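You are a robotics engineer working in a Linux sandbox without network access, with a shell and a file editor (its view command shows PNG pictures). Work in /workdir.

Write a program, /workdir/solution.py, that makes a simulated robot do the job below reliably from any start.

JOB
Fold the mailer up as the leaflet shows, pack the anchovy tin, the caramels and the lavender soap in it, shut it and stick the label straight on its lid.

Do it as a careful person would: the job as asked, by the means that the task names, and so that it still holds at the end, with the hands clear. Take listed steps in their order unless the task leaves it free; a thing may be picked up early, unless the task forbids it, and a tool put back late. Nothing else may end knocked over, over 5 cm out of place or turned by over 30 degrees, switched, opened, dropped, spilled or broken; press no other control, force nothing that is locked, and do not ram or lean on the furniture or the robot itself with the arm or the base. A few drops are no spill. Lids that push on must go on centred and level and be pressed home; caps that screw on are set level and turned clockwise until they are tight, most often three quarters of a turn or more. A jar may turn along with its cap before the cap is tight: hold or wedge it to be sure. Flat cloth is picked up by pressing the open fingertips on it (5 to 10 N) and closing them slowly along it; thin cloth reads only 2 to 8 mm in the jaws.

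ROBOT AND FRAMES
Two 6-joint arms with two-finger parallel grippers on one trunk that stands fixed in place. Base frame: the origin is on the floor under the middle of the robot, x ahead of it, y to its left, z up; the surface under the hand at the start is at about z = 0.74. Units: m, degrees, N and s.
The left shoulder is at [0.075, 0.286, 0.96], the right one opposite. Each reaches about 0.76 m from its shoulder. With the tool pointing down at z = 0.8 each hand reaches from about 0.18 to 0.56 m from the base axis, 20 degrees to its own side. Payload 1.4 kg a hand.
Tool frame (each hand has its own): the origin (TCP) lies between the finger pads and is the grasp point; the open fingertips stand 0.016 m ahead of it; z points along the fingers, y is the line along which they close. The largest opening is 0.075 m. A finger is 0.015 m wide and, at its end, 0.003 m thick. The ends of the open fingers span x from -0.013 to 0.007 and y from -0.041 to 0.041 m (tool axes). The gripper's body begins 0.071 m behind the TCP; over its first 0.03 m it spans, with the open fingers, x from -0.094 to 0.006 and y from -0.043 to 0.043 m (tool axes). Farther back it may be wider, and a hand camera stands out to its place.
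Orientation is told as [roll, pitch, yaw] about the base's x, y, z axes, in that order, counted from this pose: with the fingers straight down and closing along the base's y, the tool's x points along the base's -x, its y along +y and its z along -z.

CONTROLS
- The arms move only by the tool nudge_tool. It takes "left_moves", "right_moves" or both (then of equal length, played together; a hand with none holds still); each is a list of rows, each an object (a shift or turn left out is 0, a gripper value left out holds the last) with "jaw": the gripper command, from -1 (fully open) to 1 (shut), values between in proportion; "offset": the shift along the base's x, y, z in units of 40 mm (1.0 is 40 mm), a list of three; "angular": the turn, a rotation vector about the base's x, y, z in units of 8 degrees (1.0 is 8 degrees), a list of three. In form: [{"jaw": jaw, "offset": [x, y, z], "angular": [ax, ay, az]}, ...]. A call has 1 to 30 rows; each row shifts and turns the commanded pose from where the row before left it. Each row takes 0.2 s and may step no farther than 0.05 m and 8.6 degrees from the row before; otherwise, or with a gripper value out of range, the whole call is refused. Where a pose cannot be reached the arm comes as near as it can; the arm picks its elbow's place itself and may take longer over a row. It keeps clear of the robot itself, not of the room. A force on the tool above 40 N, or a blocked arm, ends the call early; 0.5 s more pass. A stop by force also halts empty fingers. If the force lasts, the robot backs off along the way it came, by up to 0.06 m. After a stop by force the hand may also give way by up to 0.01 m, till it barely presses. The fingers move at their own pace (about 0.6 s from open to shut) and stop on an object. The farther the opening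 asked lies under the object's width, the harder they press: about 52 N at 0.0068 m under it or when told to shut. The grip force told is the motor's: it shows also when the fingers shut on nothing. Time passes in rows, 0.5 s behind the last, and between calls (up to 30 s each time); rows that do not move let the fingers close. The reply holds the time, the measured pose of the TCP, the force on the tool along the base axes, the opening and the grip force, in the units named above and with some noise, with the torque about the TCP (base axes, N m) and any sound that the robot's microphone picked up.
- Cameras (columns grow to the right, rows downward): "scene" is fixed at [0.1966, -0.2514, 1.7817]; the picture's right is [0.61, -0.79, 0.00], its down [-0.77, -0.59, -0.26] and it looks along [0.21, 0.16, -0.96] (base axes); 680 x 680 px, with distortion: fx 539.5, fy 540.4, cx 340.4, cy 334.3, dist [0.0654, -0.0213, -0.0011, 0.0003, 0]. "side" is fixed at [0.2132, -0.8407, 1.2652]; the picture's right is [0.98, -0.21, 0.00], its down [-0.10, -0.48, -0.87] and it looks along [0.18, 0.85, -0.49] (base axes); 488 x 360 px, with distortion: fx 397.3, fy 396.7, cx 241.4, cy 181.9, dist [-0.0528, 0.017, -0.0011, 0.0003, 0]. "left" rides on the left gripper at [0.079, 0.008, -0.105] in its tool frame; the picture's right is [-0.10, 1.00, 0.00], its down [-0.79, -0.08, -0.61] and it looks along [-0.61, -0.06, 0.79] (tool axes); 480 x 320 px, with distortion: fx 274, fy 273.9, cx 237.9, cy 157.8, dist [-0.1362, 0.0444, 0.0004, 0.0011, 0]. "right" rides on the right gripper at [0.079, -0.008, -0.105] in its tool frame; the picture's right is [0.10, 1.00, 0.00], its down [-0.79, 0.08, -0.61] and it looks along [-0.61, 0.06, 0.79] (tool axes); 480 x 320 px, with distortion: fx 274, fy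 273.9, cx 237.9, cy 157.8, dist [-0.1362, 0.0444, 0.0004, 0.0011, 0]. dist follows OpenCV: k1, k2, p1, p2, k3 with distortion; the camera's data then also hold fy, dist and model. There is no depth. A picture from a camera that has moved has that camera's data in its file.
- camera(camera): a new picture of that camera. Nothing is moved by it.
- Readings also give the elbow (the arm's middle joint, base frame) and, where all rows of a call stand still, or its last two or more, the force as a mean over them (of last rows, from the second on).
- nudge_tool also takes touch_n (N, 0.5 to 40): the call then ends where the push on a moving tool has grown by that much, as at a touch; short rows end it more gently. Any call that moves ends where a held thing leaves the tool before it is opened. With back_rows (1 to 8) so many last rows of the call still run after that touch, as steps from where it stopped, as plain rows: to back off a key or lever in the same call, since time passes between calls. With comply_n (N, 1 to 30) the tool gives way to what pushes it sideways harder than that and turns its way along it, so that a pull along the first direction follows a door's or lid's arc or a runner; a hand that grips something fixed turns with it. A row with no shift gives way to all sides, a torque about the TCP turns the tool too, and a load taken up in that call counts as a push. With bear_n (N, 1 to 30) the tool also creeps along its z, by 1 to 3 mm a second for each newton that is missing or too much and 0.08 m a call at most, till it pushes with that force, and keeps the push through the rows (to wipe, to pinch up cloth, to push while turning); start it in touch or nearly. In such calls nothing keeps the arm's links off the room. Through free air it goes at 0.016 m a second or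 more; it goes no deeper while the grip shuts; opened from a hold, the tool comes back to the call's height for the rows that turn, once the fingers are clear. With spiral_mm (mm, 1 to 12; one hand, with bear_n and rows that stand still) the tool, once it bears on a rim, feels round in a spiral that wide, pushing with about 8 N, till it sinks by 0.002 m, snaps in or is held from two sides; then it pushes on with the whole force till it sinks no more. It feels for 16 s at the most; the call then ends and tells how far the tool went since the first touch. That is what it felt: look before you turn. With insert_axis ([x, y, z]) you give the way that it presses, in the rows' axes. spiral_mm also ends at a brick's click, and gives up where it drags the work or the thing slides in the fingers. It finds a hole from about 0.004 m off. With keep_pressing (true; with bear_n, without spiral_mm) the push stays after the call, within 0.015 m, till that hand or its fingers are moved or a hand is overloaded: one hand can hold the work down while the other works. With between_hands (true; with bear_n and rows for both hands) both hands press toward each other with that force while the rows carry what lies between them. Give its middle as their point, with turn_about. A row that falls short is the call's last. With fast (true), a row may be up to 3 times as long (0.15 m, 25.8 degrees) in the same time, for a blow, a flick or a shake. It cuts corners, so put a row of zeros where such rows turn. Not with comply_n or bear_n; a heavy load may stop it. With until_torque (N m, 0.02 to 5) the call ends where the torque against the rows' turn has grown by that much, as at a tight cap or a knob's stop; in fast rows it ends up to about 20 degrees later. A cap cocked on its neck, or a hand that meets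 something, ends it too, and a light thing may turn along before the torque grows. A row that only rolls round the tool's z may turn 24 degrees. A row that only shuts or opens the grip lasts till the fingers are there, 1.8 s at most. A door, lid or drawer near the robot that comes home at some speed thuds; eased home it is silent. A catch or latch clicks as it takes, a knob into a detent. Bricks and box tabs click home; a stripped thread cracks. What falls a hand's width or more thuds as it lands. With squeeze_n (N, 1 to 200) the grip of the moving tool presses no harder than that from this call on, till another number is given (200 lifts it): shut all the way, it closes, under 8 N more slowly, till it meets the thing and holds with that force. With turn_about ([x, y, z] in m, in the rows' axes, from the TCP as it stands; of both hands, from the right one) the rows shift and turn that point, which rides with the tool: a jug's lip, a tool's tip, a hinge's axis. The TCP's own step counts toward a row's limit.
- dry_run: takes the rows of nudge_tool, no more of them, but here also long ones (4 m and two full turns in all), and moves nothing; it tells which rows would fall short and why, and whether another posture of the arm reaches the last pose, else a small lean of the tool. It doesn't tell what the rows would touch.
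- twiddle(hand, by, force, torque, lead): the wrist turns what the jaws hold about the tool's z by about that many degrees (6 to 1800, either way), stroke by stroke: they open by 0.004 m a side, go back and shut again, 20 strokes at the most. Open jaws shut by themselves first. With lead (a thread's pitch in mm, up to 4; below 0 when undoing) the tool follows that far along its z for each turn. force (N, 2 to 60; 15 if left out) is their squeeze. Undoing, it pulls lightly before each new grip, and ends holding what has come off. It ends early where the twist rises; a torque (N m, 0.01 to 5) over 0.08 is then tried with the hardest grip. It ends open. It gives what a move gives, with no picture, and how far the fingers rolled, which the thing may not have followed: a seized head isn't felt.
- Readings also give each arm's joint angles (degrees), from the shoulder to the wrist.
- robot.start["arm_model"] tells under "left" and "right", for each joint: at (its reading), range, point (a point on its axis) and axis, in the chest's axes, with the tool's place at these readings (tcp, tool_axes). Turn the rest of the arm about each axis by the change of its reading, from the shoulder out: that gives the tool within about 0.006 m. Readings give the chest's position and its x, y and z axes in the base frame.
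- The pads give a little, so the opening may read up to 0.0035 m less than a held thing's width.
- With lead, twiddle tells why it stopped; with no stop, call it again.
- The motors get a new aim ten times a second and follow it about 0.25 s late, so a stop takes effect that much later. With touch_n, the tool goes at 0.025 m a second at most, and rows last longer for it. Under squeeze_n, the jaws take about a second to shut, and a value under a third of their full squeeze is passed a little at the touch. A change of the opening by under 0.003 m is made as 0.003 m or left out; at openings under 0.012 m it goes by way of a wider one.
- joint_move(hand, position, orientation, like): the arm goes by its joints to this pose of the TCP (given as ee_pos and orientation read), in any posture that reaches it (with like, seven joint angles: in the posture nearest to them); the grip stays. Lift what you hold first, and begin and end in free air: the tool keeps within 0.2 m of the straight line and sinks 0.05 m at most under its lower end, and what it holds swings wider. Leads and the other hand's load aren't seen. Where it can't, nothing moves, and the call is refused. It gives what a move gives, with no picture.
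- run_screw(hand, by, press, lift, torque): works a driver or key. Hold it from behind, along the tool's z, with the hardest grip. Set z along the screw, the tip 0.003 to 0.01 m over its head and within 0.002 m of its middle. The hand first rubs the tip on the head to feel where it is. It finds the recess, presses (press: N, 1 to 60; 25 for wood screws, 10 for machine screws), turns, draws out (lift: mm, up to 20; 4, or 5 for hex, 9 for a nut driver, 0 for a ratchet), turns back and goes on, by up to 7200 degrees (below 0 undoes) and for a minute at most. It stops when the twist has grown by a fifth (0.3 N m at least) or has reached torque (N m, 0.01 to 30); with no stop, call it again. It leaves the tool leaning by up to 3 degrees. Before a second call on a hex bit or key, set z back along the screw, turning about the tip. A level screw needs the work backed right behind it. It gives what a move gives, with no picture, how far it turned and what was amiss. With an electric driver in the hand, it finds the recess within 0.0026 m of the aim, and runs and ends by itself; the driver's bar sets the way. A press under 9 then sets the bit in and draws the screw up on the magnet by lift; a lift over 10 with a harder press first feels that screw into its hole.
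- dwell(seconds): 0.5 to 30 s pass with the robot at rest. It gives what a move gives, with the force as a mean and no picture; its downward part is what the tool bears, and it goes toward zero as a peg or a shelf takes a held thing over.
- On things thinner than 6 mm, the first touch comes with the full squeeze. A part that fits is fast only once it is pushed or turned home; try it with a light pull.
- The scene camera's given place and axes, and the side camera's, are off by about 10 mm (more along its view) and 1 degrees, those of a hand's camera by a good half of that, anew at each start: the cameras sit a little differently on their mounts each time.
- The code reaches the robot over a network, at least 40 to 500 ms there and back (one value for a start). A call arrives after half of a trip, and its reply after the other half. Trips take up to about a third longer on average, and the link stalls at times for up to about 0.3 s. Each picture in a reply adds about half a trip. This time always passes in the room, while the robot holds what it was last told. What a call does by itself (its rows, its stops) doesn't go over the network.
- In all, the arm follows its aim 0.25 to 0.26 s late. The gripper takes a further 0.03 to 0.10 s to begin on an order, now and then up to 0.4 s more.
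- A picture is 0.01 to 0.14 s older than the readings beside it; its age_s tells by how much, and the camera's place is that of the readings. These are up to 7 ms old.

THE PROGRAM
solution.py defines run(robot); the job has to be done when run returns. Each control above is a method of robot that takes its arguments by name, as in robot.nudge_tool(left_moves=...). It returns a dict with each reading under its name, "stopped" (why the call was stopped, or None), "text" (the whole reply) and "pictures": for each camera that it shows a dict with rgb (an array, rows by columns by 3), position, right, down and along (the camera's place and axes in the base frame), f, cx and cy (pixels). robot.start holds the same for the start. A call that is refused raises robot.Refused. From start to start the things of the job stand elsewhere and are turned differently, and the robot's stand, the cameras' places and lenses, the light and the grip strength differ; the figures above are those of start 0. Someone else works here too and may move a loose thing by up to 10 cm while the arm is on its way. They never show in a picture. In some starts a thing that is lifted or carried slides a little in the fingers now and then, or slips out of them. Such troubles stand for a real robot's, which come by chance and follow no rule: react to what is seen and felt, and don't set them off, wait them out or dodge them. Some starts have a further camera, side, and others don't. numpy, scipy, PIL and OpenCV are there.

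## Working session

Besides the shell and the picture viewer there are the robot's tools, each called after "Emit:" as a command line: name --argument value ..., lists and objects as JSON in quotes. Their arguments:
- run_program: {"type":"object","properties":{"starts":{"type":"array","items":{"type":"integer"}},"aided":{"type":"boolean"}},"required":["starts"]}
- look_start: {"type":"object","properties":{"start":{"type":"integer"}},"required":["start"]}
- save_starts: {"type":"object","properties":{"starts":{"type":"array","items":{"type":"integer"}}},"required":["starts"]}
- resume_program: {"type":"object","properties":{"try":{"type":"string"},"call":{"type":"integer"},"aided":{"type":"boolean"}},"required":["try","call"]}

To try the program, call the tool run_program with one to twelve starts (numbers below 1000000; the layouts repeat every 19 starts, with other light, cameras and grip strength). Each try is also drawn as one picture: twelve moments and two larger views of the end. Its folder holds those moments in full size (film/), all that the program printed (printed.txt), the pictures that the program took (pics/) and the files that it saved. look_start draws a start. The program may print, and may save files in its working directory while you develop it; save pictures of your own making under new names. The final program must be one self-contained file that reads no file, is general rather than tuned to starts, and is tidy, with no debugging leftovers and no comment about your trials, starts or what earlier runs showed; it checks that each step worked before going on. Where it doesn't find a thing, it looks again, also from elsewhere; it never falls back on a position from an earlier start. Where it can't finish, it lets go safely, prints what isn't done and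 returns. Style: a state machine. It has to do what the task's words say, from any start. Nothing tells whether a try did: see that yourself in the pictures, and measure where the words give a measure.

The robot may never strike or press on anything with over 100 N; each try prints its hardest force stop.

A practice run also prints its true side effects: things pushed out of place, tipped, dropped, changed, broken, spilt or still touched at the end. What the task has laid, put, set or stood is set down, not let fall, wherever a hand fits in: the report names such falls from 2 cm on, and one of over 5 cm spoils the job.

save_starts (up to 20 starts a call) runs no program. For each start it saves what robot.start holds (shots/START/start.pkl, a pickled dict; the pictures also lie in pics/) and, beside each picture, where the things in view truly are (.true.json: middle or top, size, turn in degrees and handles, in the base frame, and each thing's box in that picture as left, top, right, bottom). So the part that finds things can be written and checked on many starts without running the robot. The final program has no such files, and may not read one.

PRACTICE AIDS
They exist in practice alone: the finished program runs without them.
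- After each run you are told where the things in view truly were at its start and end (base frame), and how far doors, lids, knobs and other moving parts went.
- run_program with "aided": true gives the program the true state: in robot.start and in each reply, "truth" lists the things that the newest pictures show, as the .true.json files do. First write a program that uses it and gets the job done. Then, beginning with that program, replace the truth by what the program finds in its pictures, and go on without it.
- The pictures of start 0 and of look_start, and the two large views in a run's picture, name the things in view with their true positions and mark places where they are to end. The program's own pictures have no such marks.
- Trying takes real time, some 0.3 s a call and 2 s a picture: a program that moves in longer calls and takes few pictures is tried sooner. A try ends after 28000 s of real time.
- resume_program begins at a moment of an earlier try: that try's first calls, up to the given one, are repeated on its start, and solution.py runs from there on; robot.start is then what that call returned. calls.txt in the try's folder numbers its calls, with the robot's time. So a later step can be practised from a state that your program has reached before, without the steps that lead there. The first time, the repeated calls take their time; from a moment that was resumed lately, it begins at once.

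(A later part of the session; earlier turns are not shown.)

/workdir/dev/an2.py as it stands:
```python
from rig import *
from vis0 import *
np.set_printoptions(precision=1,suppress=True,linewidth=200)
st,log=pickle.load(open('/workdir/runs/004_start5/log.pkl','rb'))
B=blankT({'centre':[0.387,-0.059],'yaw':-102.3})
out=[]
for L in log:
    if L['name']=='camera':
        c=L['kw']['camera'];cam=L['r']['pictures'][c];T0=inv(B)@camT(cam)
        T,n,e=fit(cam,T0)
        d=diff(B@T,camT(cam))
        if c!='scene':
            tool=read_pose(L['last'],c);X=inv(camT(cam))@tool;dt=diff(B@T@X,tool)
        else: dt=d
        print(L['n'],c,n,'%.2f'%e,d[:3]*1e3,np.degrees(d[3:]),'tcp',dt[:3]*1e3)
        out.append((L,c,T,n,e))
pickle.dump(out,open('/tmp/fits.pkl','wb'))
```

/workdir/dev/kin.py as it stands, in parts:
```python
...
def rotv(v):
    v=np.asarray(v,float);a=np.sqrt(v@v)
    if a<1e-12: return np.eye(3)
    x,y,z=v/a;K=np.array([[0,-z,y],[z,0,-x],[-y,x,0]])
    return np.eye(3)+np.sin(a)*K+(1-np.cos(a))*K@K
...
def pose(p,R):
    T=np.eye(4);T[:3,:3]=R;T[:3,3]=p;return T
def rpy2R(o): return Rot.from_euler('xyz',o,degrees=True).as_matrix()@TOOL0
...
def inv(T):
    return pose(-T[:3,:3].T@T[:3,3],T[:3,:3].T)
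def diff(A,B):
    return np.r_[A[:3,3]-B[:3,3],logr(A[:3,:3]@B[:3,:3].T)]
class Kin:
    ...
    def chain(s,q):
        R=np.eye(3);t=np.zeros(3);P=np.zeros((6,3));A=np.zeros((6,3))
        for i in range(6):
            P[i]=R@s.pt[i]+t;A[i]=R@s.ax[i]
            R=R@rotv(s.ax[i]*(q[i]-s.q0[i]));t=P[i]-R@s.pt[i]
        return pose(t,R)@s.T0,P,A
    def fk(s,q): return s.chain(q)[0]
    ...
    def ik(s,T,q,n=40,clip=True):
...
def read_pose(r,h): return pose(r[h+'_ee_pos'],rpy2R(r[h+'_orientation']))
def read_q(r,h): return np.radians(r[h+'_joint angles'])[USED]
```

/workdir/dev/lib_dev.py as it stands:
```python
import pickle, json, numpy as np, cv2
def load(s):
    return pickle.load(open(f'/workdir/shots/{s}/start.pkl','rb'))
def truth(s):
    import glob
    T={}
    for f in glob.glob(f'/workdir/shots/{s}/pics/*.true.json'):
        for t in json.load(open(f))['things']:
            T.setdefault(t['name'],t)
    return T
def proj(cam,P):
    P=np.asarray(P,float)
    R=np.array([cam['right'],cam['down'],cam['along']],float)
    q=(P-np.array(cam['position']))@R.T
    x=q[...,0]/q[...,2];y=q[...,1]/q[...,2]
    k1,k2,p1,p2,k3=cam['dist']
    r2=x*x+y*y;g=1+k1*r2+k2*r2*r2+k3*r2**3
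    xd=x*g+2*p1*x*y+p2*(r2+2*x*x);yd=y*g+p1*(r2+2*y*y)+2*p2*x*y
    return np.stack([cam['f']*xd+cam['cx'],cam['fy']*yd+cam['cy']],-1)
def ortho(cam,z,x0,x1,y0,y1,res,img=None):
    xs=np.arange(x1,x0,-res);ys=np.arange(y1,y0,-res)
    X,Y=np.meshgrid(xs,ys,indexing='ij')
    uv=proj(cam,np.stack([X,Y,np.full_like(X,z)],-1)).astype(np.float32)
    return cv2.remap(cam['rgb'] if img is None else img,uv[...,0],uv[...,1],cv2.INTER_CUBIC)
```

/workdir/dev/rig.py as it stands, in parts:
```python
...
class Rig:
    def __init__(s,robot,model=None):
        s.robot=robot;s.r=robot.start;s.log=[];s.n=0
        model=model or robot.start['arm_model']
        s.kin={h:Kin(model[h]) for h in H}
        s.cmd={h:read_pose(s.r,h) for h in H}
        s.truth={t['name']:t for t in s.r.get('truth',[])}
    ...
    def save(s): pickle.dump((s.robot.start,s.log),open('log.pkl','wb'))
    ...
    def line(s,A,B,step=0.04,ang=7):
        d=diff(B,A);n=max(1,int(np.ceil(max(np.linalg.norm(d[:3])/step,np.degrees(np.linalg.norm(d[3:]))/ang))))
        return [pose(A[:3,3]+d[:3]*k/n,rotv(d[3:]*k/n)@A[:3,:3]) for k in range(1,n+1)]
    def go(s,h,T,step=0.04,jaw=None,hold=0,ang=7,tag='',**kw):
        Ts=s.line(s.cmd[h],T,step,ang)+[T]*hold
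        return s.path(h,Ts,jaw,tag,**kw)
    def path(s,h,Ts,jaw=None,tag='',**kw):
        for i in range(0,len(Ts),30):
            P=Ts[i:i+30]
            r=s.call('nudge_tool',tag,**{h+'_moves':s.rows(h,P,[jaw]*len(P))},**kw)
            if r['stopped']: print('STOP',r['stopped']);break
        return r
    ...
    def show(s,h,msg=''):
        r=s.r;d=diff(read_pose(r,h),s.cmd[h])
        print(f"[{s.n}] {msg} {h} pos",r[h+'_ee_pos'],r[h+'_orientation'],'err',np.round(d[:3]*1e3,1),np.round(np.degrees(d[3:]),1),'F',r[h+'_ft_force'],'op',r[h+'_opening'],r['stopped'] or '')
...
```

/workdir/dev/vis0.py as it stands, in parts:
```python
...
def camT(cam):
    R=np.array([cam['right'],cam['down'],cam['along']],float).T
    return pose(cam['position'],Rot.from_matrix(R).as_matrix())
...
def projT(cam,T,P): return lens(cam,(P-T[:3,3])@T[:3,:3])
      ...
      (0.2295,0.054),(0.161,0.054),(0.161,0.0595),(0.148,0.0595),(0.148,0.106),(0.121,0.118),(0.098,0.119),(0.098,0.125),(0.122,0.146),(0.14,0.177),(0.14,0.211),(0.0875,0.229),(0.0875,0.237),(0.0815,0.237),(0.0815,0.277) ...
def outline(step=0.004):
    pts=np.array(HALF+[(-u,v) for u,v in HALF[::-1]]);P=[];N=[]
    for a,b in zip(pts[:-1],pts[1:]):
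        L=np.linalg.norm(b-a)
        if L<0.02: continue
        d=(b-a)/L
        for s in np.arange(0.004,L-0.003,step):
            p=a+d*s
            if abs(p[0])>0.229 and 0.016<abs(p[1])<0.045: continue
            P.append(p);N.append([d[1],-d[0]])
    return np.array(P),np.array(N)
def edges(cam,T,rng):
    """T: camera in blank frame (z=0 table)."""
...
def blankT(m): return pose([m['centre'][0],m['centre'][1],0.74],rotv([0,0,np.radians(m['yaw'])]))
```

View /workdir/pics/m.png

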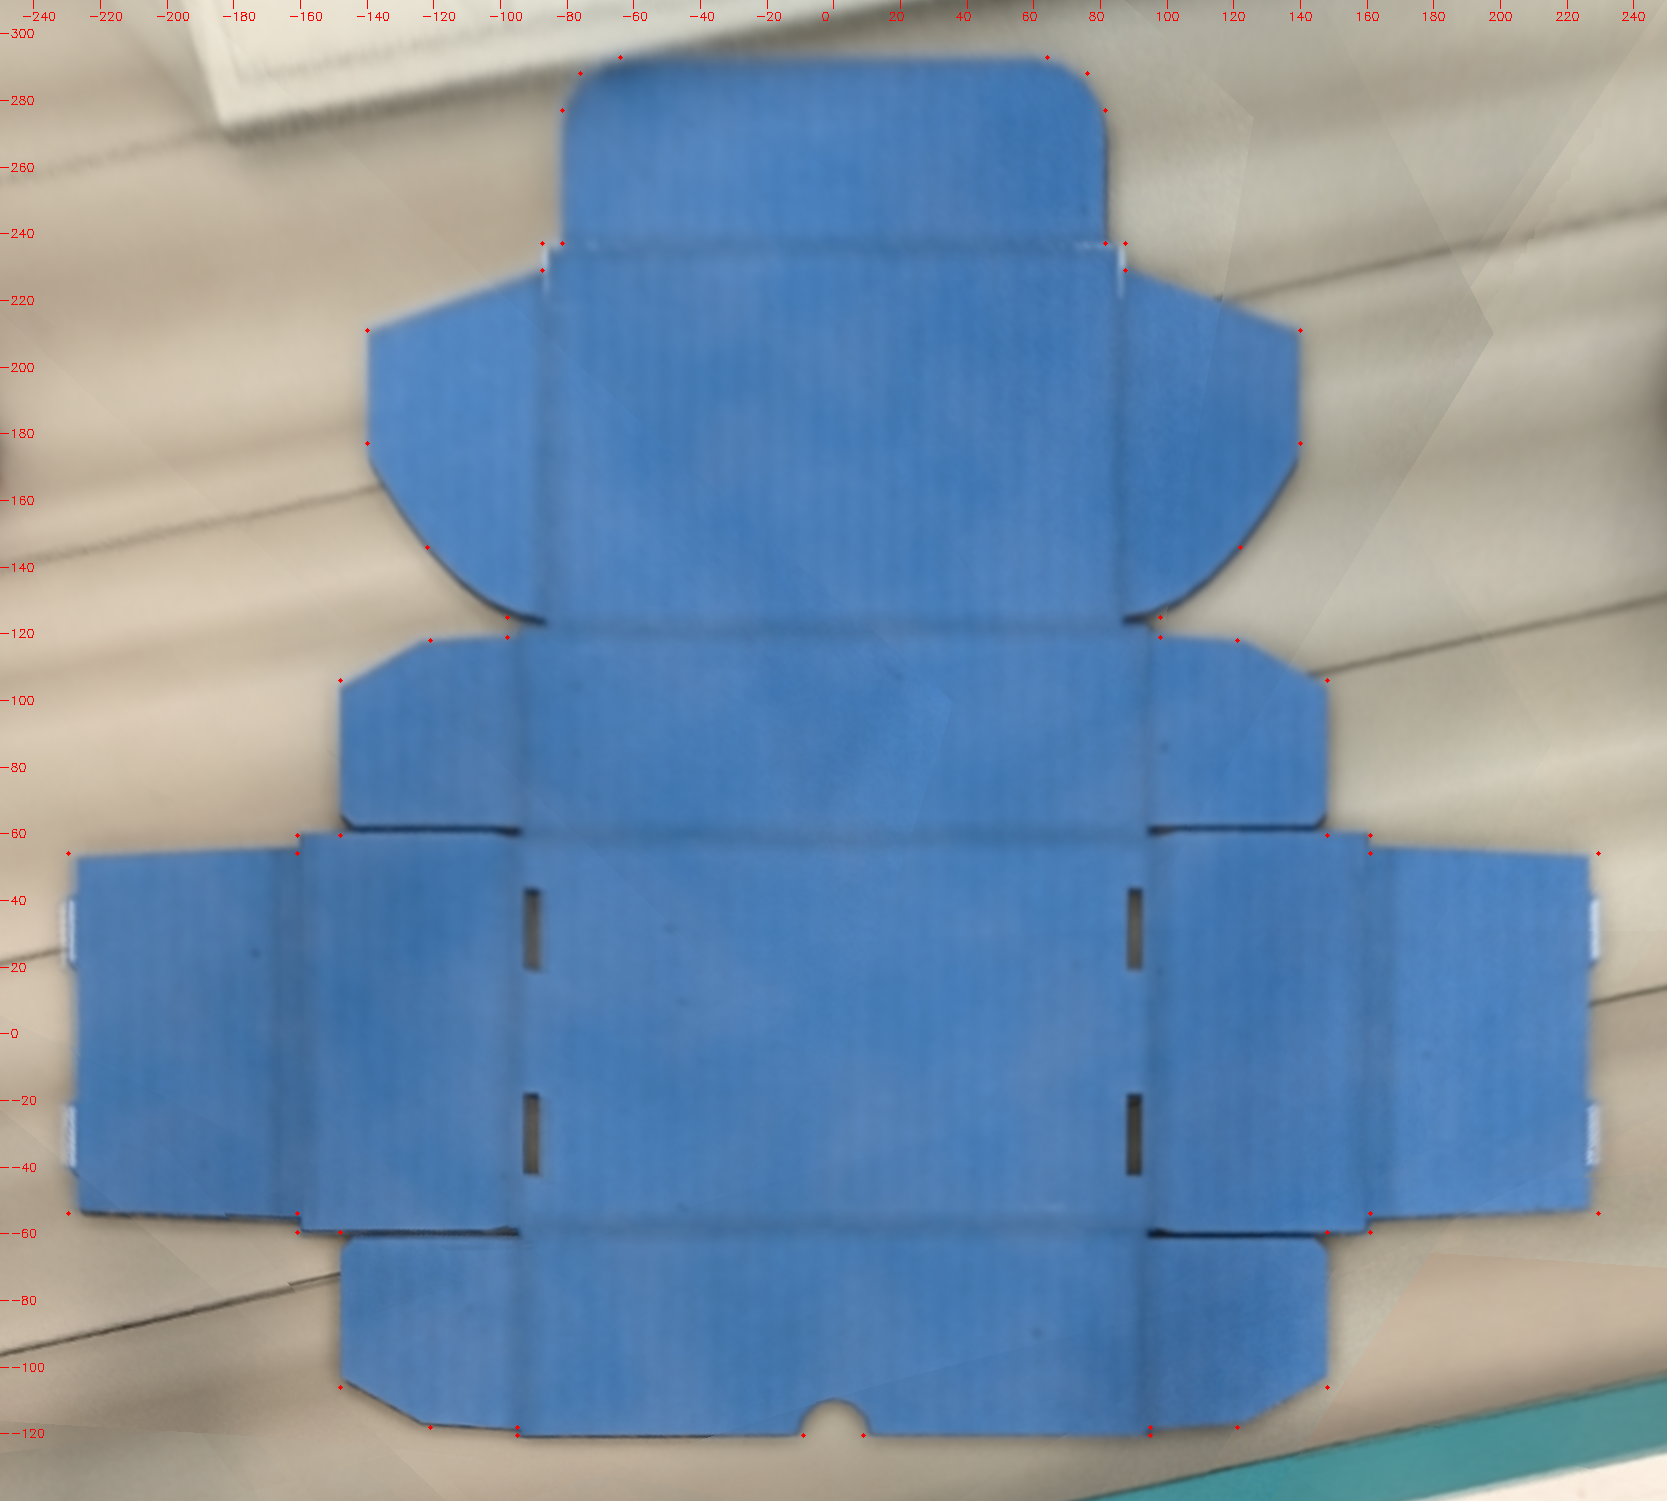

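```bash
cd /workdir/dev; python3 - <<'EOF'
import re
s=open('vis0.py').read()
a=s.index('HALF=');b=s.index('def outline')
s=s[:a]+'''HALF=[(0.011,-0.1208),(0.095,-0.1208),(0.095,-0.119),(0.1225,-0.1178),(0.148,-0.1035),(0.148,-0.0598),(0.1603,-0.0598),(0.1603,-0.056),(0.227,-0.053),
      (0.227,0.053),(0.1603,0.056),(0.1603,0.0598),(0.148,0.0598),(0.148,0.1035),(0.1225,0.1178),(0.098,0.119),(0.100,0.128),(0.112,0.1368),(0.14,0.1735),(0.14,0.2105),(0.0875,0.2295),(0.0875,0.237),(0.0815,0.237),(0.0815,0.274),(0.077,0.286),(0.062,0.2928),(0,0.2928)]
'''+s[b:]
open('vis0.py','w').write(s)
EOF
python3 an2.py | awk '{s+=$4} END {print s/NR}'
cat > an4.py <<'EOF'
from rig import *
from vis0 import *
from scipy.optimize import least_squares
np.set_printoptions(precision=2,suppress=True,linewidth=200)
st,log=pickle.load(open('/workdir/runs/004_start5/log.pkl','rb'))
out=pickle.load(open('/tmp/fits.pkl','rb'))
B=blankT({'centre':[0.387,-0.059],'yaw':-102.3})
def grav(K,q):
    T,P,A=K.chain(q)
    ms=[(1.4,(P[1]+P[2])/2,1),(1.0,(P[2]+P[3])/2,2),(0.45,(P[3]+P[4])/2,3),(0.4,(P[4]+P[5])/2,4),(0.7,T[:3,:3]@[-0.035,0,-0.11]+T[:3,3],5)]
    return np.array([sum(A[j]@np.cross(c-P[j],[0,0,-9.81*m]) for m,c,l in ms if l>=j) for j in range(6)])
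for h in H:
    K=Kin(st['arm_model'][h]);D=[]
    for L,c,T,n,e in out:
        if c!=h: continue
        cam=L['r']['pictures'][c];P_,uv,n_=edges(cam,T,3)
        r=((projT(cam,T,P_)-uv)*n_).sum(1);ok=abs(r)<1.2
        q=read_q(L['last'],h);tool=read_pose(L['last'],h);q,_=K.ik(tool,q);qc,_=K.ik(L['cmd'][h],q)
        if L['n']==47: qc=q
        D.append(dict(cam=cam,P=P_[ok],uv=uv[ok],n=n_[ok],q=q,X=inv(tool)@camT(cam),g=grav(K,q),e=qc-q,T=T))
    def model(x,d):
        dq=x[:6]+x[12:18]*d['g']+x[18:24]*np.tanh(d['g']/0.05)+x[24:30]*np.tanh(d['e']/0.005)+x[30:36]*(d['q']-D[0]['q'])
        Tt=K.fk(d['q']+dq)
        return pose(x[36:39],rotv(x[39:42]))@Tt,pose(x[36:39],rotv(x[39:42]))@Tt@d['X']@pose(x[6:9],rotv(x[9:12]))
    for name,free in (('off+mount',range(12)),('+base',[*range(12),*range(36,42)]),('+flex',range(18)),('+flex+lash',range(24)),('+flex+dir',[*range(18),*range(24,30)]),('+scale',[*range(12),*range(30,36)]),('flex lash base',[*range(24),*range(36,42)]),('all',range(42))):
        free=list(free)
        sig=np.r_[[.04]*6,[.005]*3,[.012]*3,[.01]*6,[.01]*6,[.01]*6,[.02]*6,[.003]*3,[.005]*3]
        def full(y): x=np.zeros(42);x[free]=y;return x
        def f(y):
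            x=full(y);return np.concatenate([((projT(d['cam'],inv(B)@model(x,d)[1],d['P'])-d['uv'])*d['n']).sum(1) for d in D]+[3*y/sig[free]])
        r=least_squares(f,np.zeros(len(free)),x_scale=sig[free]);x=full(r.x)
        te=np.array([diff(model(x,d)[1]@inv(d['X']),B@d['T']@inv(d['X'])) for d in D])
        print(h,name,'rms px %.2f'%np.sqrt((r.fun**2).mean()),'tcp rms',te[:,:3].std(0)*1e3,np.degrees(te[:,3:].std(0)))
        if name in('off+mount','+flex+lash','all'):
            print('   off',np.degrees(x[:6]),'mount',x[6:9]*1e3,np.degrees(x[9:12]));print('   flex',np.degrees(x[12:18]),'lash',np.degrees(x[18:24]),'dir',np.degrees(x[24:30]),'scale',x[30:36]*100,'base',x[36:39]*1e3,np.degrees(x[39:]))
EOF
python3 an4.py
```

```text
0.188727
left off+mount rms px 1.80 tcp rms [1.78 2.18 1.8 ] [0.23 0.47 0.23]
   off [ 0.02  1.46 -0.71  0.55  1.26  0.58] mount [0.65 0.96 1.63] [-0.27  0.17  0.32]
   flex [0. 0. 0. 0. 0. 0.] lash [0. 0. 0. 0. 0. 0.] dir [0. 0. 0. 0. 0. 0.] scale [0. 0. 0. 0. 0. 0.] base [0. 0. 0.] [0. 0. 0.]
left +base rms px 1.24 tcp rms [1.5  1.56 0.96] [0.23 0.46 0.2 ]
left +flex rms px 1.42 tcp rms [1.45 1.94 1.3 ] [0.24 0.43 0.23]
left +flex+lash rms px 1.40 tcp rms [1.42 1.98 1.36] [0.25 0.43 0.24]
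   off [-0.05  0.56 -2.29  0.55  1.4   0.4 ] mount [-0.14 -2.93  7.03] [-0.23  0.06  0.21]
   flex [ 0.   -0.02  0.41  0.91  1.03 -0.01] lash [ 0.    0.04 -0.14  0.13  0.06 -0.2 ] dir [0. 0. 0. 0. 0. 0.] scale [0. 0. 0. 0. 0. 0.] base [0. 0. 0.] [0. 0. 0.]
left +flex+dir rms px 1.12 tcp rms [1.43 1.83 1.06] [0.22 0.43 0.2 ]
left +scale rms px 1.27 tcp rms [1.63 1.45 1.21] [0.24 0.47 0.31]
left flex lash base rms px 1.11 tcp rms [1.34 1.59 1.06] [0.23 0.39 0.2 ]
left all rms px 0.70 tcp rms [1.19 1.2  0.75] [0.21 0.41 0.21]
   off [-0.28 -1.94  2.29  0.33  0.89  0.69] mount [ 0.23 -1.32  4.34] [-0.22  0.01  0.03]
   flex [-0.    0.15 -0.24  0.98 -0.16 -0.01] lash [-0.   -0.12  0.14  0.05  0.03 -0.14] dir [-0.19 -0.08 -0.01 -0.07 -0.06 -0.11] scale [-1.35 -2.41 -1.21 -0.15 -1.27  0.22] base [12.34  1.31 -4.9 ] [ 0.17 -0.63 -0.57]
right off+mount rms px 1.41 tcp rms [1.17 2.66 1.63] [0.48 0.27 0.33]
   off [ 0.04  0.63  0.07 -2.06 -1.27 -1.91] mount [  2.19 -10.49 -11.43] [-1.77 -0.63 -0.76]
   flex [0. 0. 0. 0. 0. 0.] lash [0. 0. 0. 0. 0. 0.] dir [0. 0. 0. 0. 0. 0.] scale [0. 0. 0. 0. 0. 0.] base [0. 0. 0.] [0. 0. 0.]
right +base rms px 1.14 tcp rms [1.09 1.89 1.04] [0.29 0.27 0.2 ]
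right +flex rms px 1.11 tcp rms [1.53 2.29 1.28] [0.37 0.29 0.23]
right +flex+lash rms px 1.07 tcp rms [1.42 2.2  1.28] [0.4  0.28 0.19]
   off [-0.04 -2.68  2.06 -2.68 -1.41 -2.1 ] mount [  1.93 -11.78  -4.59] [-1.1  -0.68 -0.7 ]
   flex [-0.    0.15 -0.11  0.86  1.3   0.02] lash [-0.   -0.17  0.13  0.11  0.18  0.31] dir [0. 0. 0. 0. 0. 0.] scale [0. 0. 0. 0. 0. 0.] base [0. 0. 0.] [0. 0. 0.]
right +flex+dir rms px 0.82 tcp rms [1.25 2.2  1.16] [0.35 0.26 0.18]
right +scale rms px 1.06 tcp rms [1.28 2.04 1.53] [0.35 0.3  0.24]
right flex lash base rms px 0.93 tcp rms [1.19 1.59 0.92] [0.25 0.21 0.18]
right all rms px 0.51 tcp rms [0.59 1.09 0.74] [0.15 0.16 0.13]
   off [-0.43 -0.01  0.83 -2.58 -1.23 -2.21] mount [-2.14 -7.49 -4.78] [-0.76 -0.17 -0.32]
   flex [-0.   -0.05 -0.1   0.36 -0.02  0.01] lash [ 0.   -0.    0.05  0.07  0.05  0.11] dir [-0.21 -0.01 -0.01 -0.05 -0.1  -0.07] scale [-0.64  0.17 -1.63 -1.62 -0.64  0.09] base [-0.24 -0.18 -4.88] [-0.16 -0.58 -0.02]
```

```bash
cd /workdir/dev; cat > ../solution.py <<'EOF'
import sys; sys.path.insert(0,'/workdir/dev')
from rig import *
def run(robot):
    g=Rig(robot)
    try:
        g.go('left',P(0.3,0.20,1.0));g.go('right',P(0.36,-0.20,0.95))
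        T=pose([0.42,0.10,1.0],rotv([-np.radians(60),0,0])@rpy2R([0,0,-90]))
        g.go('left',T,hold=3);g.show('left')
        for jaw in (-1,1):
            for yaw in (0,45,90,-45,-90):
                g.go('right',P(0.40,-0.12,0.90,0,0,yaw),jaw=jaw,hold=3);g.show('right');g.cam('left')
        g.go('right',P(0.30,-0.40,0.87,0,-30,0),jaw=-1,hold=3);g.show('right');g.cam('right')
        g.go('right',P(0.36,-0.41,0.82,0,-50,0),jaw=-1,hold=3);g.show('right');g.cam('right')
        g.go('right',P(0.36,-0.41,0.95,0,0,0),jaw=-1,hold=3)
        g.go('right',P(0.49,-0.41,0.90,0,20,0),jaw=-1,hold=3);g.show('right');g.cam('right')
        g.go('right',P(0.49,-0.41,0.90,0,20,0),jaw=1,hold=3);g.show('right');g.cam('right')
    finally: g.save()
EOF
```

```text
(no output)
```

Emit:
run_program --starts '[5]'

```text
start 5: the program ran to its end; ended at 58 s after 32 calls; force stops 0; side effects: none; picture: runs/005_start5/film.png
truly, at the start (base frame, m): mailer middle [0.387, -0.059, 0.741], turned -102.0 degrees; anchovy tin middle [0.393, 0.273, 0.749], turned -74.0 degrees; mailer inside top [0.391, -0.06, 0.743], turned -102.0 degrees; caramels middle [0.613, 0.199, 0.749], turned 107.0 degrees; lavender soap middle [0.326, -0.37, 0.749], turned 77.0 degrees; label middle [0.448, -0.416, 0.815], turned -95.0 degrees; mailer left front ear middle [0.326, 0.078, 0.741], turned to -0.0 degrees (shut 90.0, open 0.0); mailer front wall middle [0.299, -0.04, 0.741], turned to 0.0 degrees (shut 90.0, open 0.0); mailer left outer wall middle [0.415, 0.068, 0.741], turned to -0.0 degrees (shut 90.0, open 0.0); mailer right front ear middle [0.274, -0.159, 0.741], turned to -0.0 degrees (shut 90.0, open 0.0); mailer left wall top middle [0.422, 0.102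, 0.741], turned to 0.0 degrees (shut 90.0, open 0.0); mailer right outer wall middle [0.359, -0.186, 0.741], turned to -0.0 degrees (shut 90.0, open 0.0); mailer right wall top middle [0.352, -0.22, 0.741], turned to 0.0 degrees (shut 90.0, open 0.0); mailer left inner wall middle [0.429, 0.135, 0.741], turned to 0.0 degrees (shut 90.0, open 0.0); mailer right inner wall middle [0.345, -0.254, 0.741], turned to 0.0 degrees (shut 90.0, open 0.0); mailer right back ear middle [0.448, -0.197, 0.741], turned to 0.0 degrees (shut 90.0, open 0.0)
truly, at the end (base frame, m): mailer middle [0.387, -0.059, 0.741], turned -102.0 degrees; anchovy tin middle [0.393, 0.273, 0.749], turned -74.0 degrees; mailer inside top [0.391, -0.06, 0.743], turned -102.0 degrees; caramels middle [0.613, 0.199, 0.749], turned 107.0 degrees; lavender soap middle [0.326, -0.37, 0.749], turned 77.0 degrees; label middle [0.448, -0.416, 0.815], turned -95.0 degrees; label feeder middle [0.484, -0.419, 0.777], turned -95.0 degrees; mailer left wall top middle [0.422, 0.102, 0.741], turned to 0.0 degrees (shut 90.0, open 0.0); mailer right inner wall middle [0.345, -0.254, 0.741], turned to 0.0 degrees (shut 90.0, open 0.0); mailer left outer wall middle [0.415, 0.068, 0.741], turned to -0.0 degrees (shut 90.0, open 0.0); mailer left inner wall middle [0.429, 0.135, 0.741], turned to 0.0 degrees (shut 90.0, open 0.0); mailer left front ear middle [0.326, 0.078, 0.741], turned to -0.0 degrees (shut 90.0, open 0.0); mailer left back ear middle [0.5, 0.04, 0.741], turned to 0.0 degrees (shut 90.0, open 0.0); mailer right wall top middle [0.352, -0.22, 0.741], turned to 0.0 degrees (shut 90.0, open 0.0); mailer right back ear middle [0.448, -0.197, 0.741], turned to 0.0 degrees (shut 90.0, open 0.0);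 mailer right outer wall middle [0.359, -0.186, 0.741], turned to -0.0 degrees (shut 90.0, open 0.0)
truly, parts that move: mailer left front ear turns from 90 (shut) to 0 (open) degrees: -0 at the start, -0 to -0 on the way, -0 at the end; mailer front wall turns from 90 (shut) to 0 (open) degrees: 0 at the start, 0 to 0 on the way, 0 at the end; mailer left outer wall turns from 90 (shut) to 0 (open) degrees: -0 at the start, -0 to -0 on the way, -0 at the end; mailer right front ear turns from 90 (shut) to 0 (open) degrees: -0 at the start, -0 to -0 on the way, -0 at the end; mailer left wall top turns from 90 (shut) to 0 (open) degrees: 0 at the start, 0 to 0 on the way, 0 at the end; mailer right outer wall turns from 90 (shut) to 0 (open) degrees: -0 at the start, -0 to -0 on the way, -0 at the end; mailer right wall top turns from 90 (shut) to 0 (open) degrees: 0 at the start, 0 to 0 on the way, 0 at the end; mailer left inner wall turns from 90 (shut) to 0 (open) degrees: 0 at the start, 0 to 0 on the way, 0 at the end
[3]  left pos [0.4171, 0.1006, 0.9984] [0.6, -58.8, -90.1] err [-2.9  0.6 -1.6] [ 1.2 -0.3  0.4] F [-7.6, -1.2, -3.0] op 0.075 
[4]  right pos [0.3935, -0.1246, 0.9024] [0.0, 0.6, 0.4] err [-6.5 -4.6  2.4] [-0.   0.6  0.4] F [-8.0, -4.9, -1.8] op 0.075 
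[6]  right pos [0.4003, -0.122, 0.9034] [0.1, -0.7, 43.7] err [ 0.3 -2.   3.4] [ 0.6 -0.4 -1.3] F [-3.0, -2.9, 0.5] op 0.075 
[8]  right pos [0.4003, -0.1223, 0.8933] [1.1, 0.4, 88.7] err [ 0.3 -2.3 -6.7] [-0.4  1.1 -1.3] F [7.4, 3.9, 0.2] op 0.075 
[10]  right pos [0.3976, -0.1168, 0.8932] [-1.3, 0.9, -43.7] err [-2.4  3.2 -6.8] [-0.3  1.6  1.3] F [6.8, 4.3, 0.8] op 0.075 
[12]  right pos [0.399, -0.1183, 0.8939] [-1.5, -0.2, -89.1] err [-1.   1.7 -6.1] [-0.2  1.5  0.9] F [6.9, 1.8, 0.6] op 0.075 
[14]  right pos [0.3999, -0.1217, 0.9043] [0.6, -0.6, -1.1] err [-0.1 -1.7  4.3] [ 0.6 -0.6 -1.1] F [-7.8, -3.3, -1.3] op 0.0 
[16]  right pos [0.4008, -0.1217, 0.9033] [0.1, -0.7, 43.6] err [ 0.8 -1.7  3.3] [ 0.6 -0.4 -1.4] F [-3.3, -1.8, -0.2] op 0.0 
[18]  right pos [0.4005, -0.1221, 0.8934] [1.2, 0.5, 88.9] err [ 0.5 -2.1 -6.6] [-0.5  1.2 -1.1] F [7.9, 4.9, 1.4] op 0.0 
[20]  right pos [0.3975, -0.116, 0.8933] [-1.3, 0.8, -43.8] err [-2.5  4.  -6.7] [-0.4  1.5  1.2] F [6.0, 3.8, 0.6] op 0.0 
[22]  right pos [0.3988, -0.1187, 0.8941] [-1.6, -0.3, -89.0] err [-1.2  1.3 -5.9] [-0.3  1.6  1. ] F [6.7, 3.0, 1.3] op 0.0 
[24]  right pos [0.3015, -0.3995, 0.8705] [0.1, -29.1, -0.6] err [1.5 0.5 0.5] [ 0.1  0.9 -0.6] F [4.3, -0.7, 1.1] op 0.0748 
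[26]  right pos [0.3629, -0.4113, 0.8226] [-2.1, -49.7, 1.9] err [ 2.9 -1.3  2.6] [-1.4  0.3  0.3] F [1.5, 1.4, 2.6] op 0.0748 
[29]  right pos [0.4299, -0.4119, 0.9235] [0.5, 6.9, 0.8] err [-60.1  -1.9  23.5] [  0.6 -13.1   0.7] F [-7.1, 1.5, -3.0] op 0.0748 
[31]  right pos [0.4222, -0.4109, 0.9279] [0.4, 8.9, 0.4] err [-67.8  -0.9  27.9] [  0.4 -11.1   0.3] F [-6.7, 0.9, -2.1] op 0.0
```

```bash
cd /workdir/runs/005_start5/pics; ls *.png | tr '\n' ' '; python3 - <<'EOF'
import sys;sys.path.insert(0,'/workdir/dev')
from rig import *
from vis0 import *
st,log=pickle.load(open('../log.pkl','rb'))
ims=[]
for L in log:
    if L['name']=='camera':
        im=L['r']['pictures'][L['kw']['camera']]['rgb']
        im=(255*(im/255.)**0.55).astype(np.uint8)[::-1,::-1]
        ims.append(cv2.resize(im,None,fx=1.25,fy=1.25,interpolation=cv2.INTER_CUBIC))
ims=[ims[i] for i in (0,2,4,5,7,9,10,11,12)]
cv2.imwrite('/workdir/pics/m.png',np.vstack([np.hstack(ims[i:i+3]) for i in range(0,9,3)])[...,::-1])
EOF
```

```text
000_left.png 000_right.png 000_scene.png 000_side.png 006_left.png 009_left.png 011_left.png 014_left.png 016_left.png 019_left.png 021_left.png 024_left.png 027_left.png 029_left.png 032_right.png 034_right.png 038_right.png 040_right.png 
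```

View /workdir/pics/m.png

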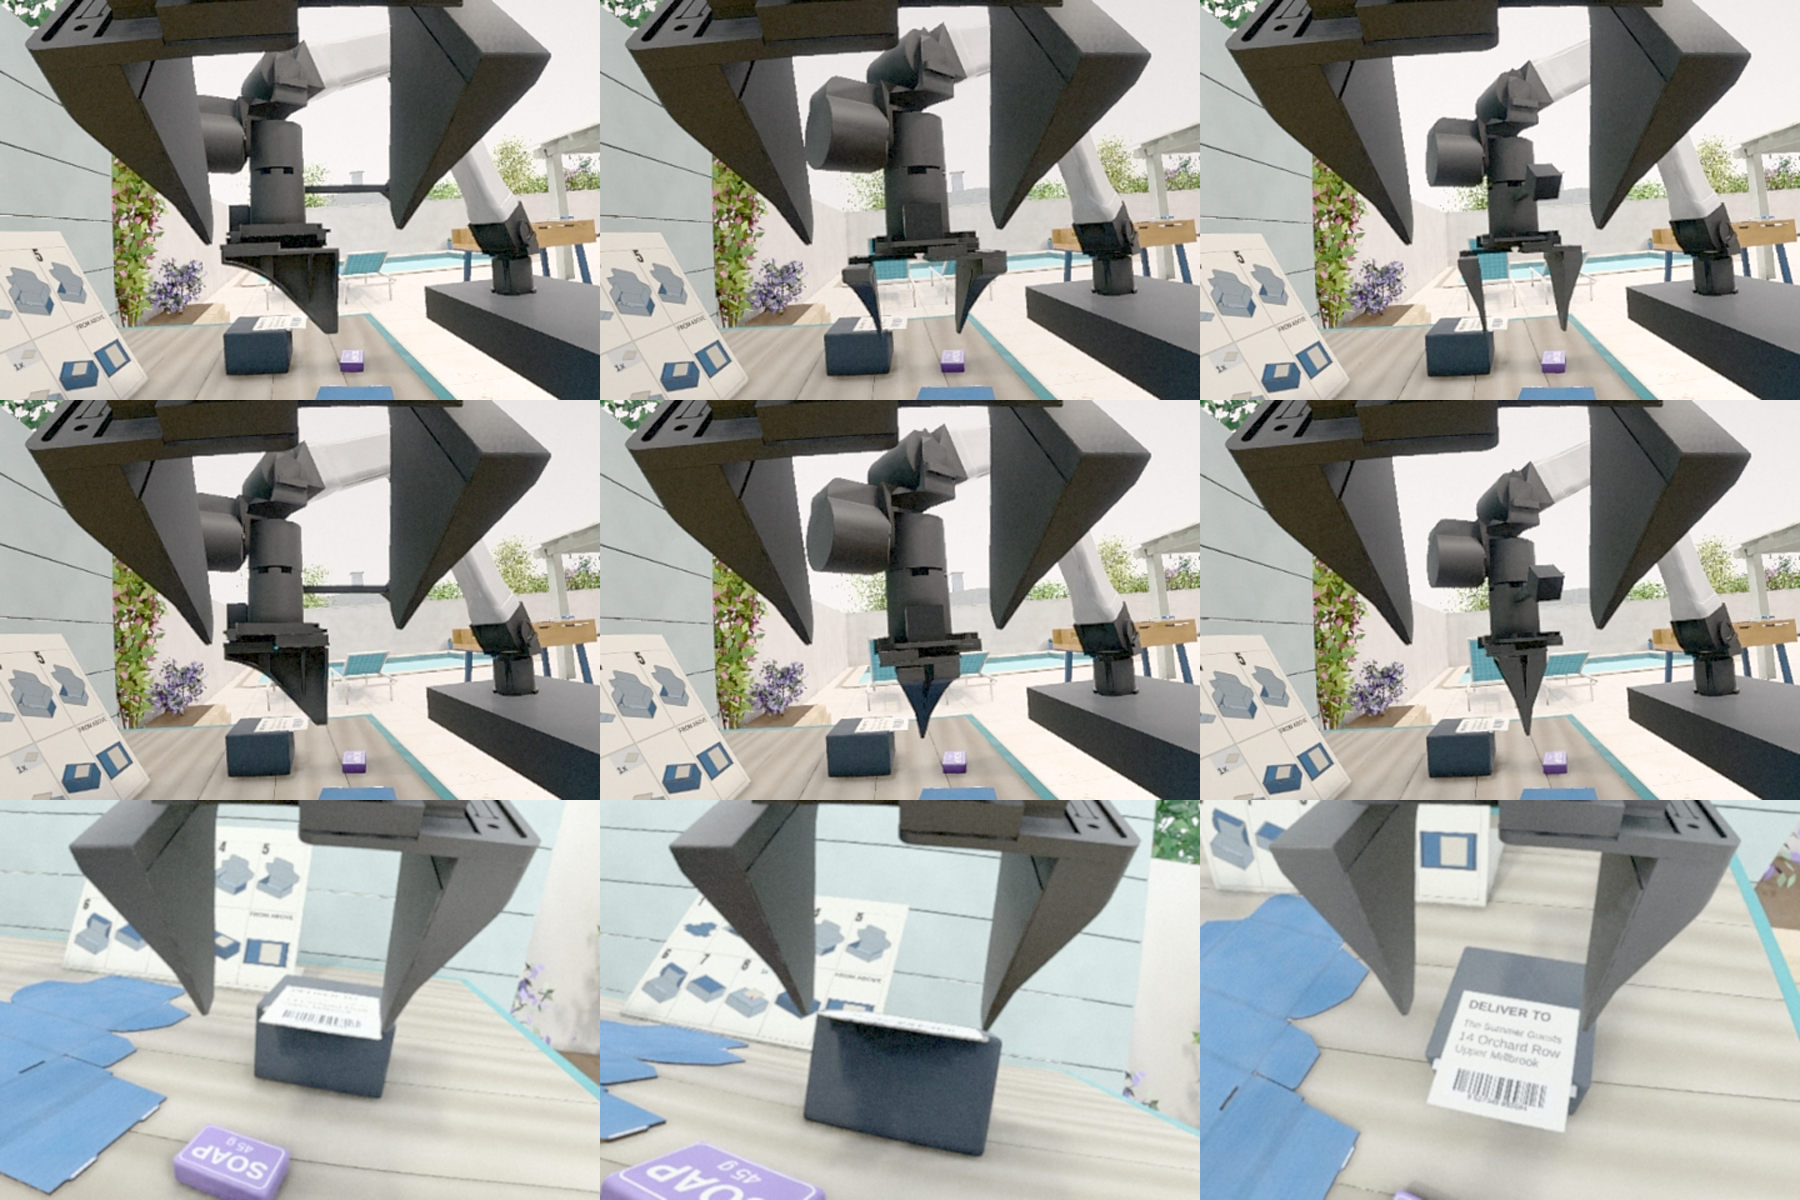

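```bash
cd /workdir/runs/005_start5/pics; python3 - <<'EOF'
import sys;sys.path.insert(0,'/workdir/dev')
from rig import *
from vis0 import *
st,log=pickle.load(open('../log.pkl','rb'))
C=[L for L in log if L['name']=='camera']
res=0.0004
def view(L,axis,off=0):
    cam=L['r']['pictures']['left'];T=inv(read_pose(L['last'],'right'))@camT(cam)
    Z,A=np.meshgrid(np.arange(-0.26,0.04,res),np.arange(-0.13,0.11,res),indexing='ij')
    Pp=np.stack([A,A*0+off,Z],-1) if axis==0 else np.stack([A*0+off,A,Z],-1)
    uv=projT(cam,T,Pp).astype(np.float32)
    im=cv2.remap((255*(cam['rgb']/255.)**0.5).astype(np.uint8),uv[...,0],uv[...,1],cv2.INTER_CUBIC)
    for a in np.arange(-0.12,0.11,0.02):
        x=int(round((a+0.13)/res));cv2.putText(im,'%d'%round(a*1000),(x-12,12),0,0.4,(255,0,0))
        for z in np.arange(-0.24,0.04,0.02):
            y=int(round((z+0.26)/res));cv2.circle(im,(x,y),1,(255,0,0),-1);cv2.putText(im,'%d'%round(z*1000),(0,y+4),0,0.4,(255,0,0))
    return im
cv2.imwrite('/workdir/pics/m.png',np.hstack([view(C[5],0),view(C[9],1),view(C[4],1)])[...,::-1])
EOF
```

```text
(no output)
```

View /workdir/pics/m.png

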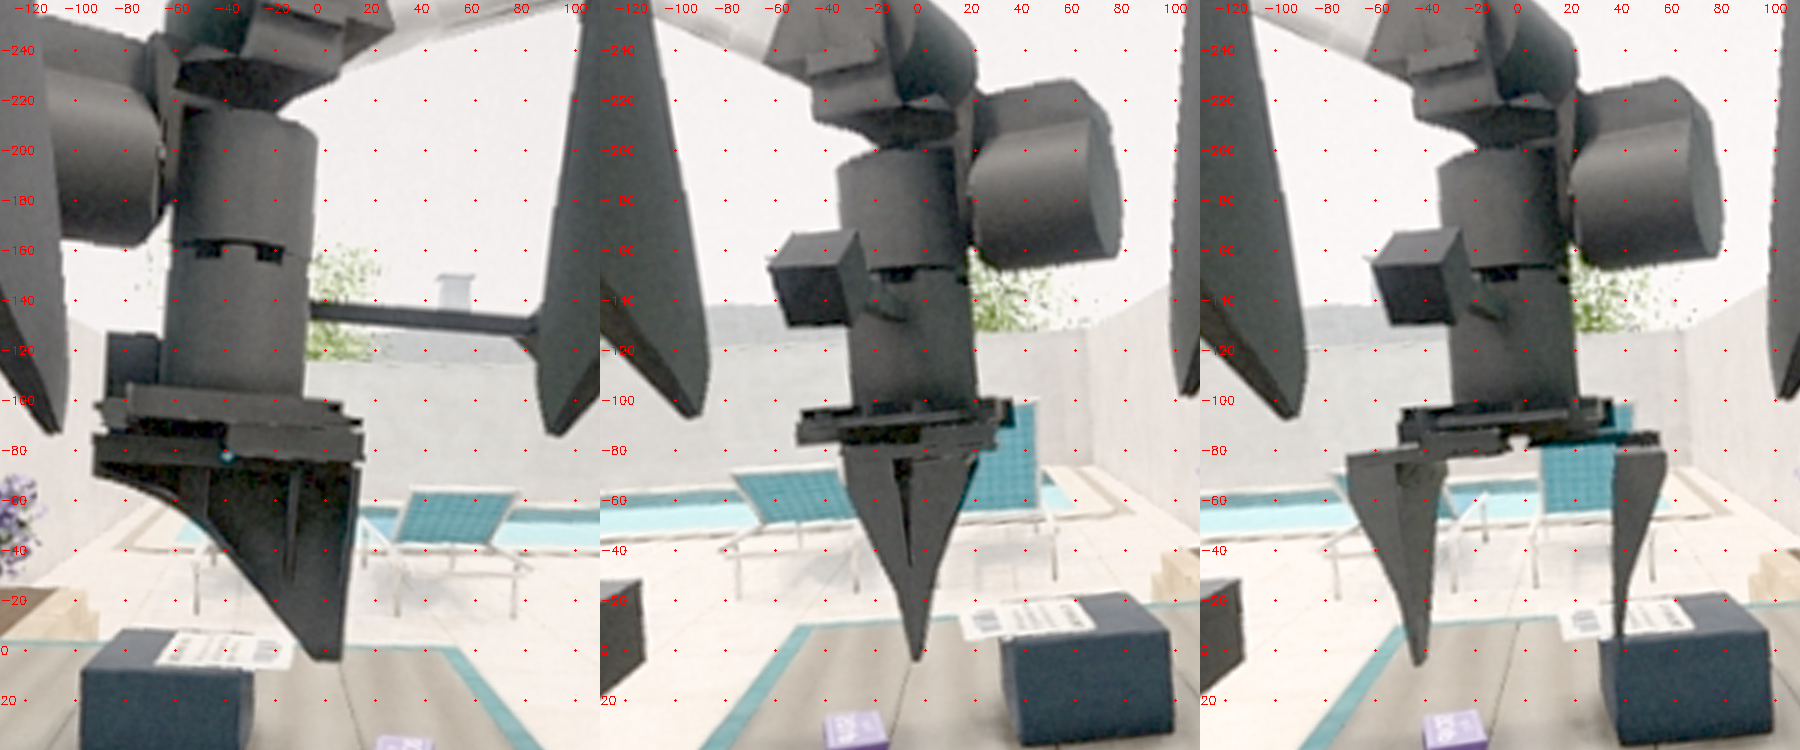

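```bash
cd /workdir/dev; cat >> kin.py <<'EOF'
def grav(K,q):
    T,P,A=K.chain(q)
    ms=[(1.4,(P[1]+P[2])/2,1),(1.0,(P[2]+P[3])/2,2),(0.45,(P[3]+P[4])/2,3),(0.4,(P[4]+P[5])/2,4),(0.7,T[:3,:3]@[-0.035,0,-0.11]+T[:3,3],5)]
    return np.array([sum(A[j]@np.cross(c-P[j],[0,0,-9.81*m]) for m,c,l in ms if l>=j) for j in range(6)])
EOF
cat > an5.py <<'EOF'
from rig import *
np.set_printoptions(precision=2,suppress=True,linewidth=200)
st,log=pickle.load(open('/workdir/runs/004_start5/log.pkl','rb'))
for h in H:
    K=Kin(st['arm_model'][h]);qp=read_q(st,h);print(h);D=[];Tp=read_pose(st,h)
    g=Rig.__new__(Rig)
    for L in log:
        r=L['r']
        if L['name'] in('nudge_tool',) and (h+'_moves' in L['kw']):
            q=read_q(r,h);qc,_=K.ik(L['cmd'][h],q)
            Ts=g.line(Tp,L['cmd'][h]);qb,_=K.ik(Ts[-2],qc) if len(Ts)>1 else (qp,0)
            if np.abs(q-qc).max()<0.1 and len(L['kw'][h+'_moves'])>3 and L['kw'][h+'_moves'][-1]['offset']==[0,0,0]: D.append((np.degrees(q-qc),np.degrees(qc-qb),grav(K,q),np.degrees(q)))
            qp=qc;Tp=L['cmd'][h]
    E,Q,G,QQ=map(np.array,zip(*D))
    for j in range(6):
        ok=abs(Q[:,j])>0.8;s=np.sign(Q[ok,j]);gg=G[ok,j]
        for nm,A in (('c',np.c_[s,s*0+1]),('g',np.c_[s,s*0+1,gg]),('gf',np.c_[s,s*0+1,gg,s*abs(gg)])):
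            x=np.linalg.lstsq(A,E[ok,j],rcond=None)[0]
            print('  j',j+1,nm,ok.sum(),x,'res %.2f'%(E[ok,j]-A@x).std(),end=' |')
        print(' g range %.1f %.1f'%(gg.min(),gg.max()))
    if h=='left':
        o=np.argsort(G[:,1]);print(np.c_[E[o,1],Q[o,1],G[o,1],QQ[o,1],E[o,2],Q[o,2],G[o,2],QQ[o,2],E[o,3],Q[o,3],G[o,3]])
EOF
python3 an5.py
```

```text
left
  j 1 c 13 [-0.11 -0.04] res 0.21 |  j 1 g 13 [-0.11 -0.04  0.  ] res 0.21 |  j 1 gf 13 [-0.11 -0.04  0.    0.  ] res 0.21 | g range 0.0 0.0
  j 2 c 18 [-1.43 -0.49] res 0.86 |  j 2 g 18 [-1.28  2.19 -0.26] res 0.81 |  j 2 gf 18 [-1.79  2.21 -0.26  0.05] res 0.81 | g range 8.1 12.4
  j 3 c 21 [-0.86  1.42] res 1.22 |  j 3 g 21 [-0.86  1.14  0.05] res 1.22 |  j 3 gf 21 [-5.77 -0.06  0.29  0.95] res 1.20 | g range 4.5 5.6
  j 4 c 19 [-1.07 -0.54] res 0.56 |  j 4 g 19 [-0.99 -0.72  0.62] res 0.55 |  j 4 gf 19 [-0.83 -0.7   0.41 -0.54] res 0.54 | g range -0.3 0.7
  j 5 c 16 [-0.94  0.03] res 0.20 |  j 5 g 16 [-0.85 -0.06  1.5 ] res 0.12 |  j 5 gf 16 [-0.86 -0.06  1.52  0.05] res 0.12 | g range -0.2 0.3
  j 6 c 20 [-0.87 -0.09] res 0.19 |  j 6 g 20 [-0.89 -0.13 -4.17] res 0.18 |  j 6 gf 20 [-0.96 -0.12 -3.67  5.26] res 0.18 | g range -0.0 0.0
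[[  1.46  -7.75   8.07  22.9   -0.72  12.67   4.79 110.7    1.23  -9.28   0.39]
 [  1.35  -5.03   8.08  19.7   -0.59   8.53   5.24 107.2    0.88 -10.86   0.57]
 [ -1.14   1.07   8.81  26.6    1.17  -0.86   5.04 105.6    1.03  -1.82   0.58]
 [  0.68  -1.5    8.96  27.9    0.82   4.11   5.02 105.2    0.48  -8.84   0.6 ]
 [  1.36   0.37   9.07  28.5   -0.68   3.41   5.06 105.4    0.77  -4.84   0.67]
 [  0.5   -1.68   9.58  31.9    1.31   3.27   5.13  88.     0.24  -3.89   0.26]
 [ -1.45   3.34   9.86  34.7    1.64  -7.49   5.07  80.6   -1.07  11.     0.1 ]
 [ -1.67   5.18   9.93  33.9    2.05 -10.     5.23  77.2   -1.43   9.49   0.2 ]
 [ -2.74   2.84  10.09  41.9    3.86  -1.7    4.47  80.9   -2.3    3.5   -0.32]
 [  0.33  -1.41  10.28  39.9    2.03   4.46   4.88  79.8   -0.42  -0.82   0.  ]
 [  1.91  -1.02  10.31  35.     1.23  -0.81   5.48  66.9   -0.82   2.58   0.41]
 [  1.85  -1.47  10.36  39.1   -0.44   3.57   5.05  79.9    1.07  -2.9    0.15]
 [  2.03  -4.02  10.71  40.5   -0.99   5.31   5.24  73.5    1.05  -4.32   0.25]
 [  1.84  -0.18  11.11  41.5   -0.48   1.9    5.54  70.8    0.65  -1.97   0.52]
 [ -1.66  -6.3   11.19  45.     3.02   9.17   5.24  56.7   -0.87  -0.05   0.17]
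 [ -1.82   2.71  11.29  42.9    2.33  -2.72   5.56  70.3    0.08  -2.81   0.55]
 [ -3.38   0.61  11.6   46.3    2.91   0.89   5.52  57.3   -0.67  -3.98   0.44]
 [ -2.23   6.08  11.69  49.     2.85 -13.61   5.34  43.3   -1.93   9.28   0.37]
 [ -1.73   0.53  11.72  48.2    1.36   0.51   5.45  65.2   -1.05  -0.23   0.45]
 [ -1.79  10.38  12.02  55.6    2.24 -15.58   5.07  52.2   -1.48   6.29   0.01]
 [ -1.62   1.8   12.07  56.1    1.68  -1.88   5.08  52.6   -1.16   0.01   0.03]
 [ -2.81   3.57  12.38  55.     3.71  -9.21   5.48  44.2   -2.19   5.62   0.43]]
right
  j 1 c 15 [-0.25  0.03] res 0.15 |  j 1 g 15 [-0.25  0.03  0.  ] res 0.15 |  j 1 gf 15 [-0.25  0.03  0.    0.  ] res 0.15 | g range 0.0 0.0
  j 2 c 17 [-1.2  -0.19] res 0.21 |  j 2 g 17 [-1.21 -0.27  0.01] res 0.21 |  j 2 gf 17 [-1.   -0.42  0.03 -0.02] res 0.21 | g range 7.9 12.6
  j 3 c 16 [-1.05  0.42] res 0.31 |  j 3 g 16 [-1.03  1.88 -0.28] res 0.30 |  j 3 gf 16 [-2.82  2.81 -0.47  0.35] res 0.28 | g range 4.6 5.6
  j 4 c 17 [-0.69 -0.1 ] res 0.25 |  j 4 g 17 [-0.59 -0.33  1.08] res 0.17 |  j 4 gf 17 [-0.54 -0.35  1.07 -0.2 ] res 0.17 | g range -0.1 0.5
  j 5 c 17 [-0.76  0.06] res 0.20 |  j 5 g 17 [-0.67  0.07  1.47] res 0.16 |  j 5 gf 17 [-0.6   0.06  0.31 -1.78] res 0.15 | g range -0.2 0.2
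  j 6 c 22 [-0.86  0.01] res 0.15 |  j 6 g 22 [-0.86  0.02  3.43] res 0.14 |  j 6 gf 22 [-0.81  0.03  3.95 -3.75] res 0.13 | g range -0.0 0.0
```

```bash
cd /workdir/dev; cat >> an4.py <<'EOF'
    pickle.dump(dict(x=x,q0=D[0]['q'],X=D[0]['X']),open(f'/workdir/dev/cal5_{h}.pkl','wb'))
EOF
sed -i "s/for name,free in .*/for name,free in (('all',range(42)),):/; s/sig=np.r_.*/sig=np.r_[[.04]*6,[.002]*3,[.012]*3,[.01]*6,[.01]*6,[.01]*6,[.02]*6,[.003]*3,[.005]*3]/" an4.py
python3 - <<'EOF'
import sys;sys.path.insert(0,'/workdir/dev')
from rig import *
from vis0 import *
from lib_dev import load
ims=[]
for s in (0,1,2,5):
  d=load(s)
  for h in H:
    cam=d['pictures'][h];T=inv(read_pose(d,h))@camT(cam)
    im=cv2.resize((255*(cam['rgb']/255.)**0.5).astype(np.uint8),None,fx=4,fy=4,interpolation=cv2.INTER_CUBIC)
    for y in (-1,1):
        for p in ([0.007,y*0.0375,0.016],[-0.005,y*0.0375,0.016],[0.007,y*0.0405,0.016],[0.007,y*0.0375,-0.02],[0,y*0.0375,0]):
            uv=projT(cam,T,np.array(p));cv2.circle(im,tuple(((uv+0.5)*4-0.5).round().astype(int)),3,(255,0,0),-1)
    ims.append(im[100*4:190*4,130*4:355*4])
cv2.imwrite('/workdir/pics/m.png',np.vstack([np.hstack(ims[i:i+2]) for i in range(0,8,2)])[...,::-1])
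EOF
```

```text
(no output)
```

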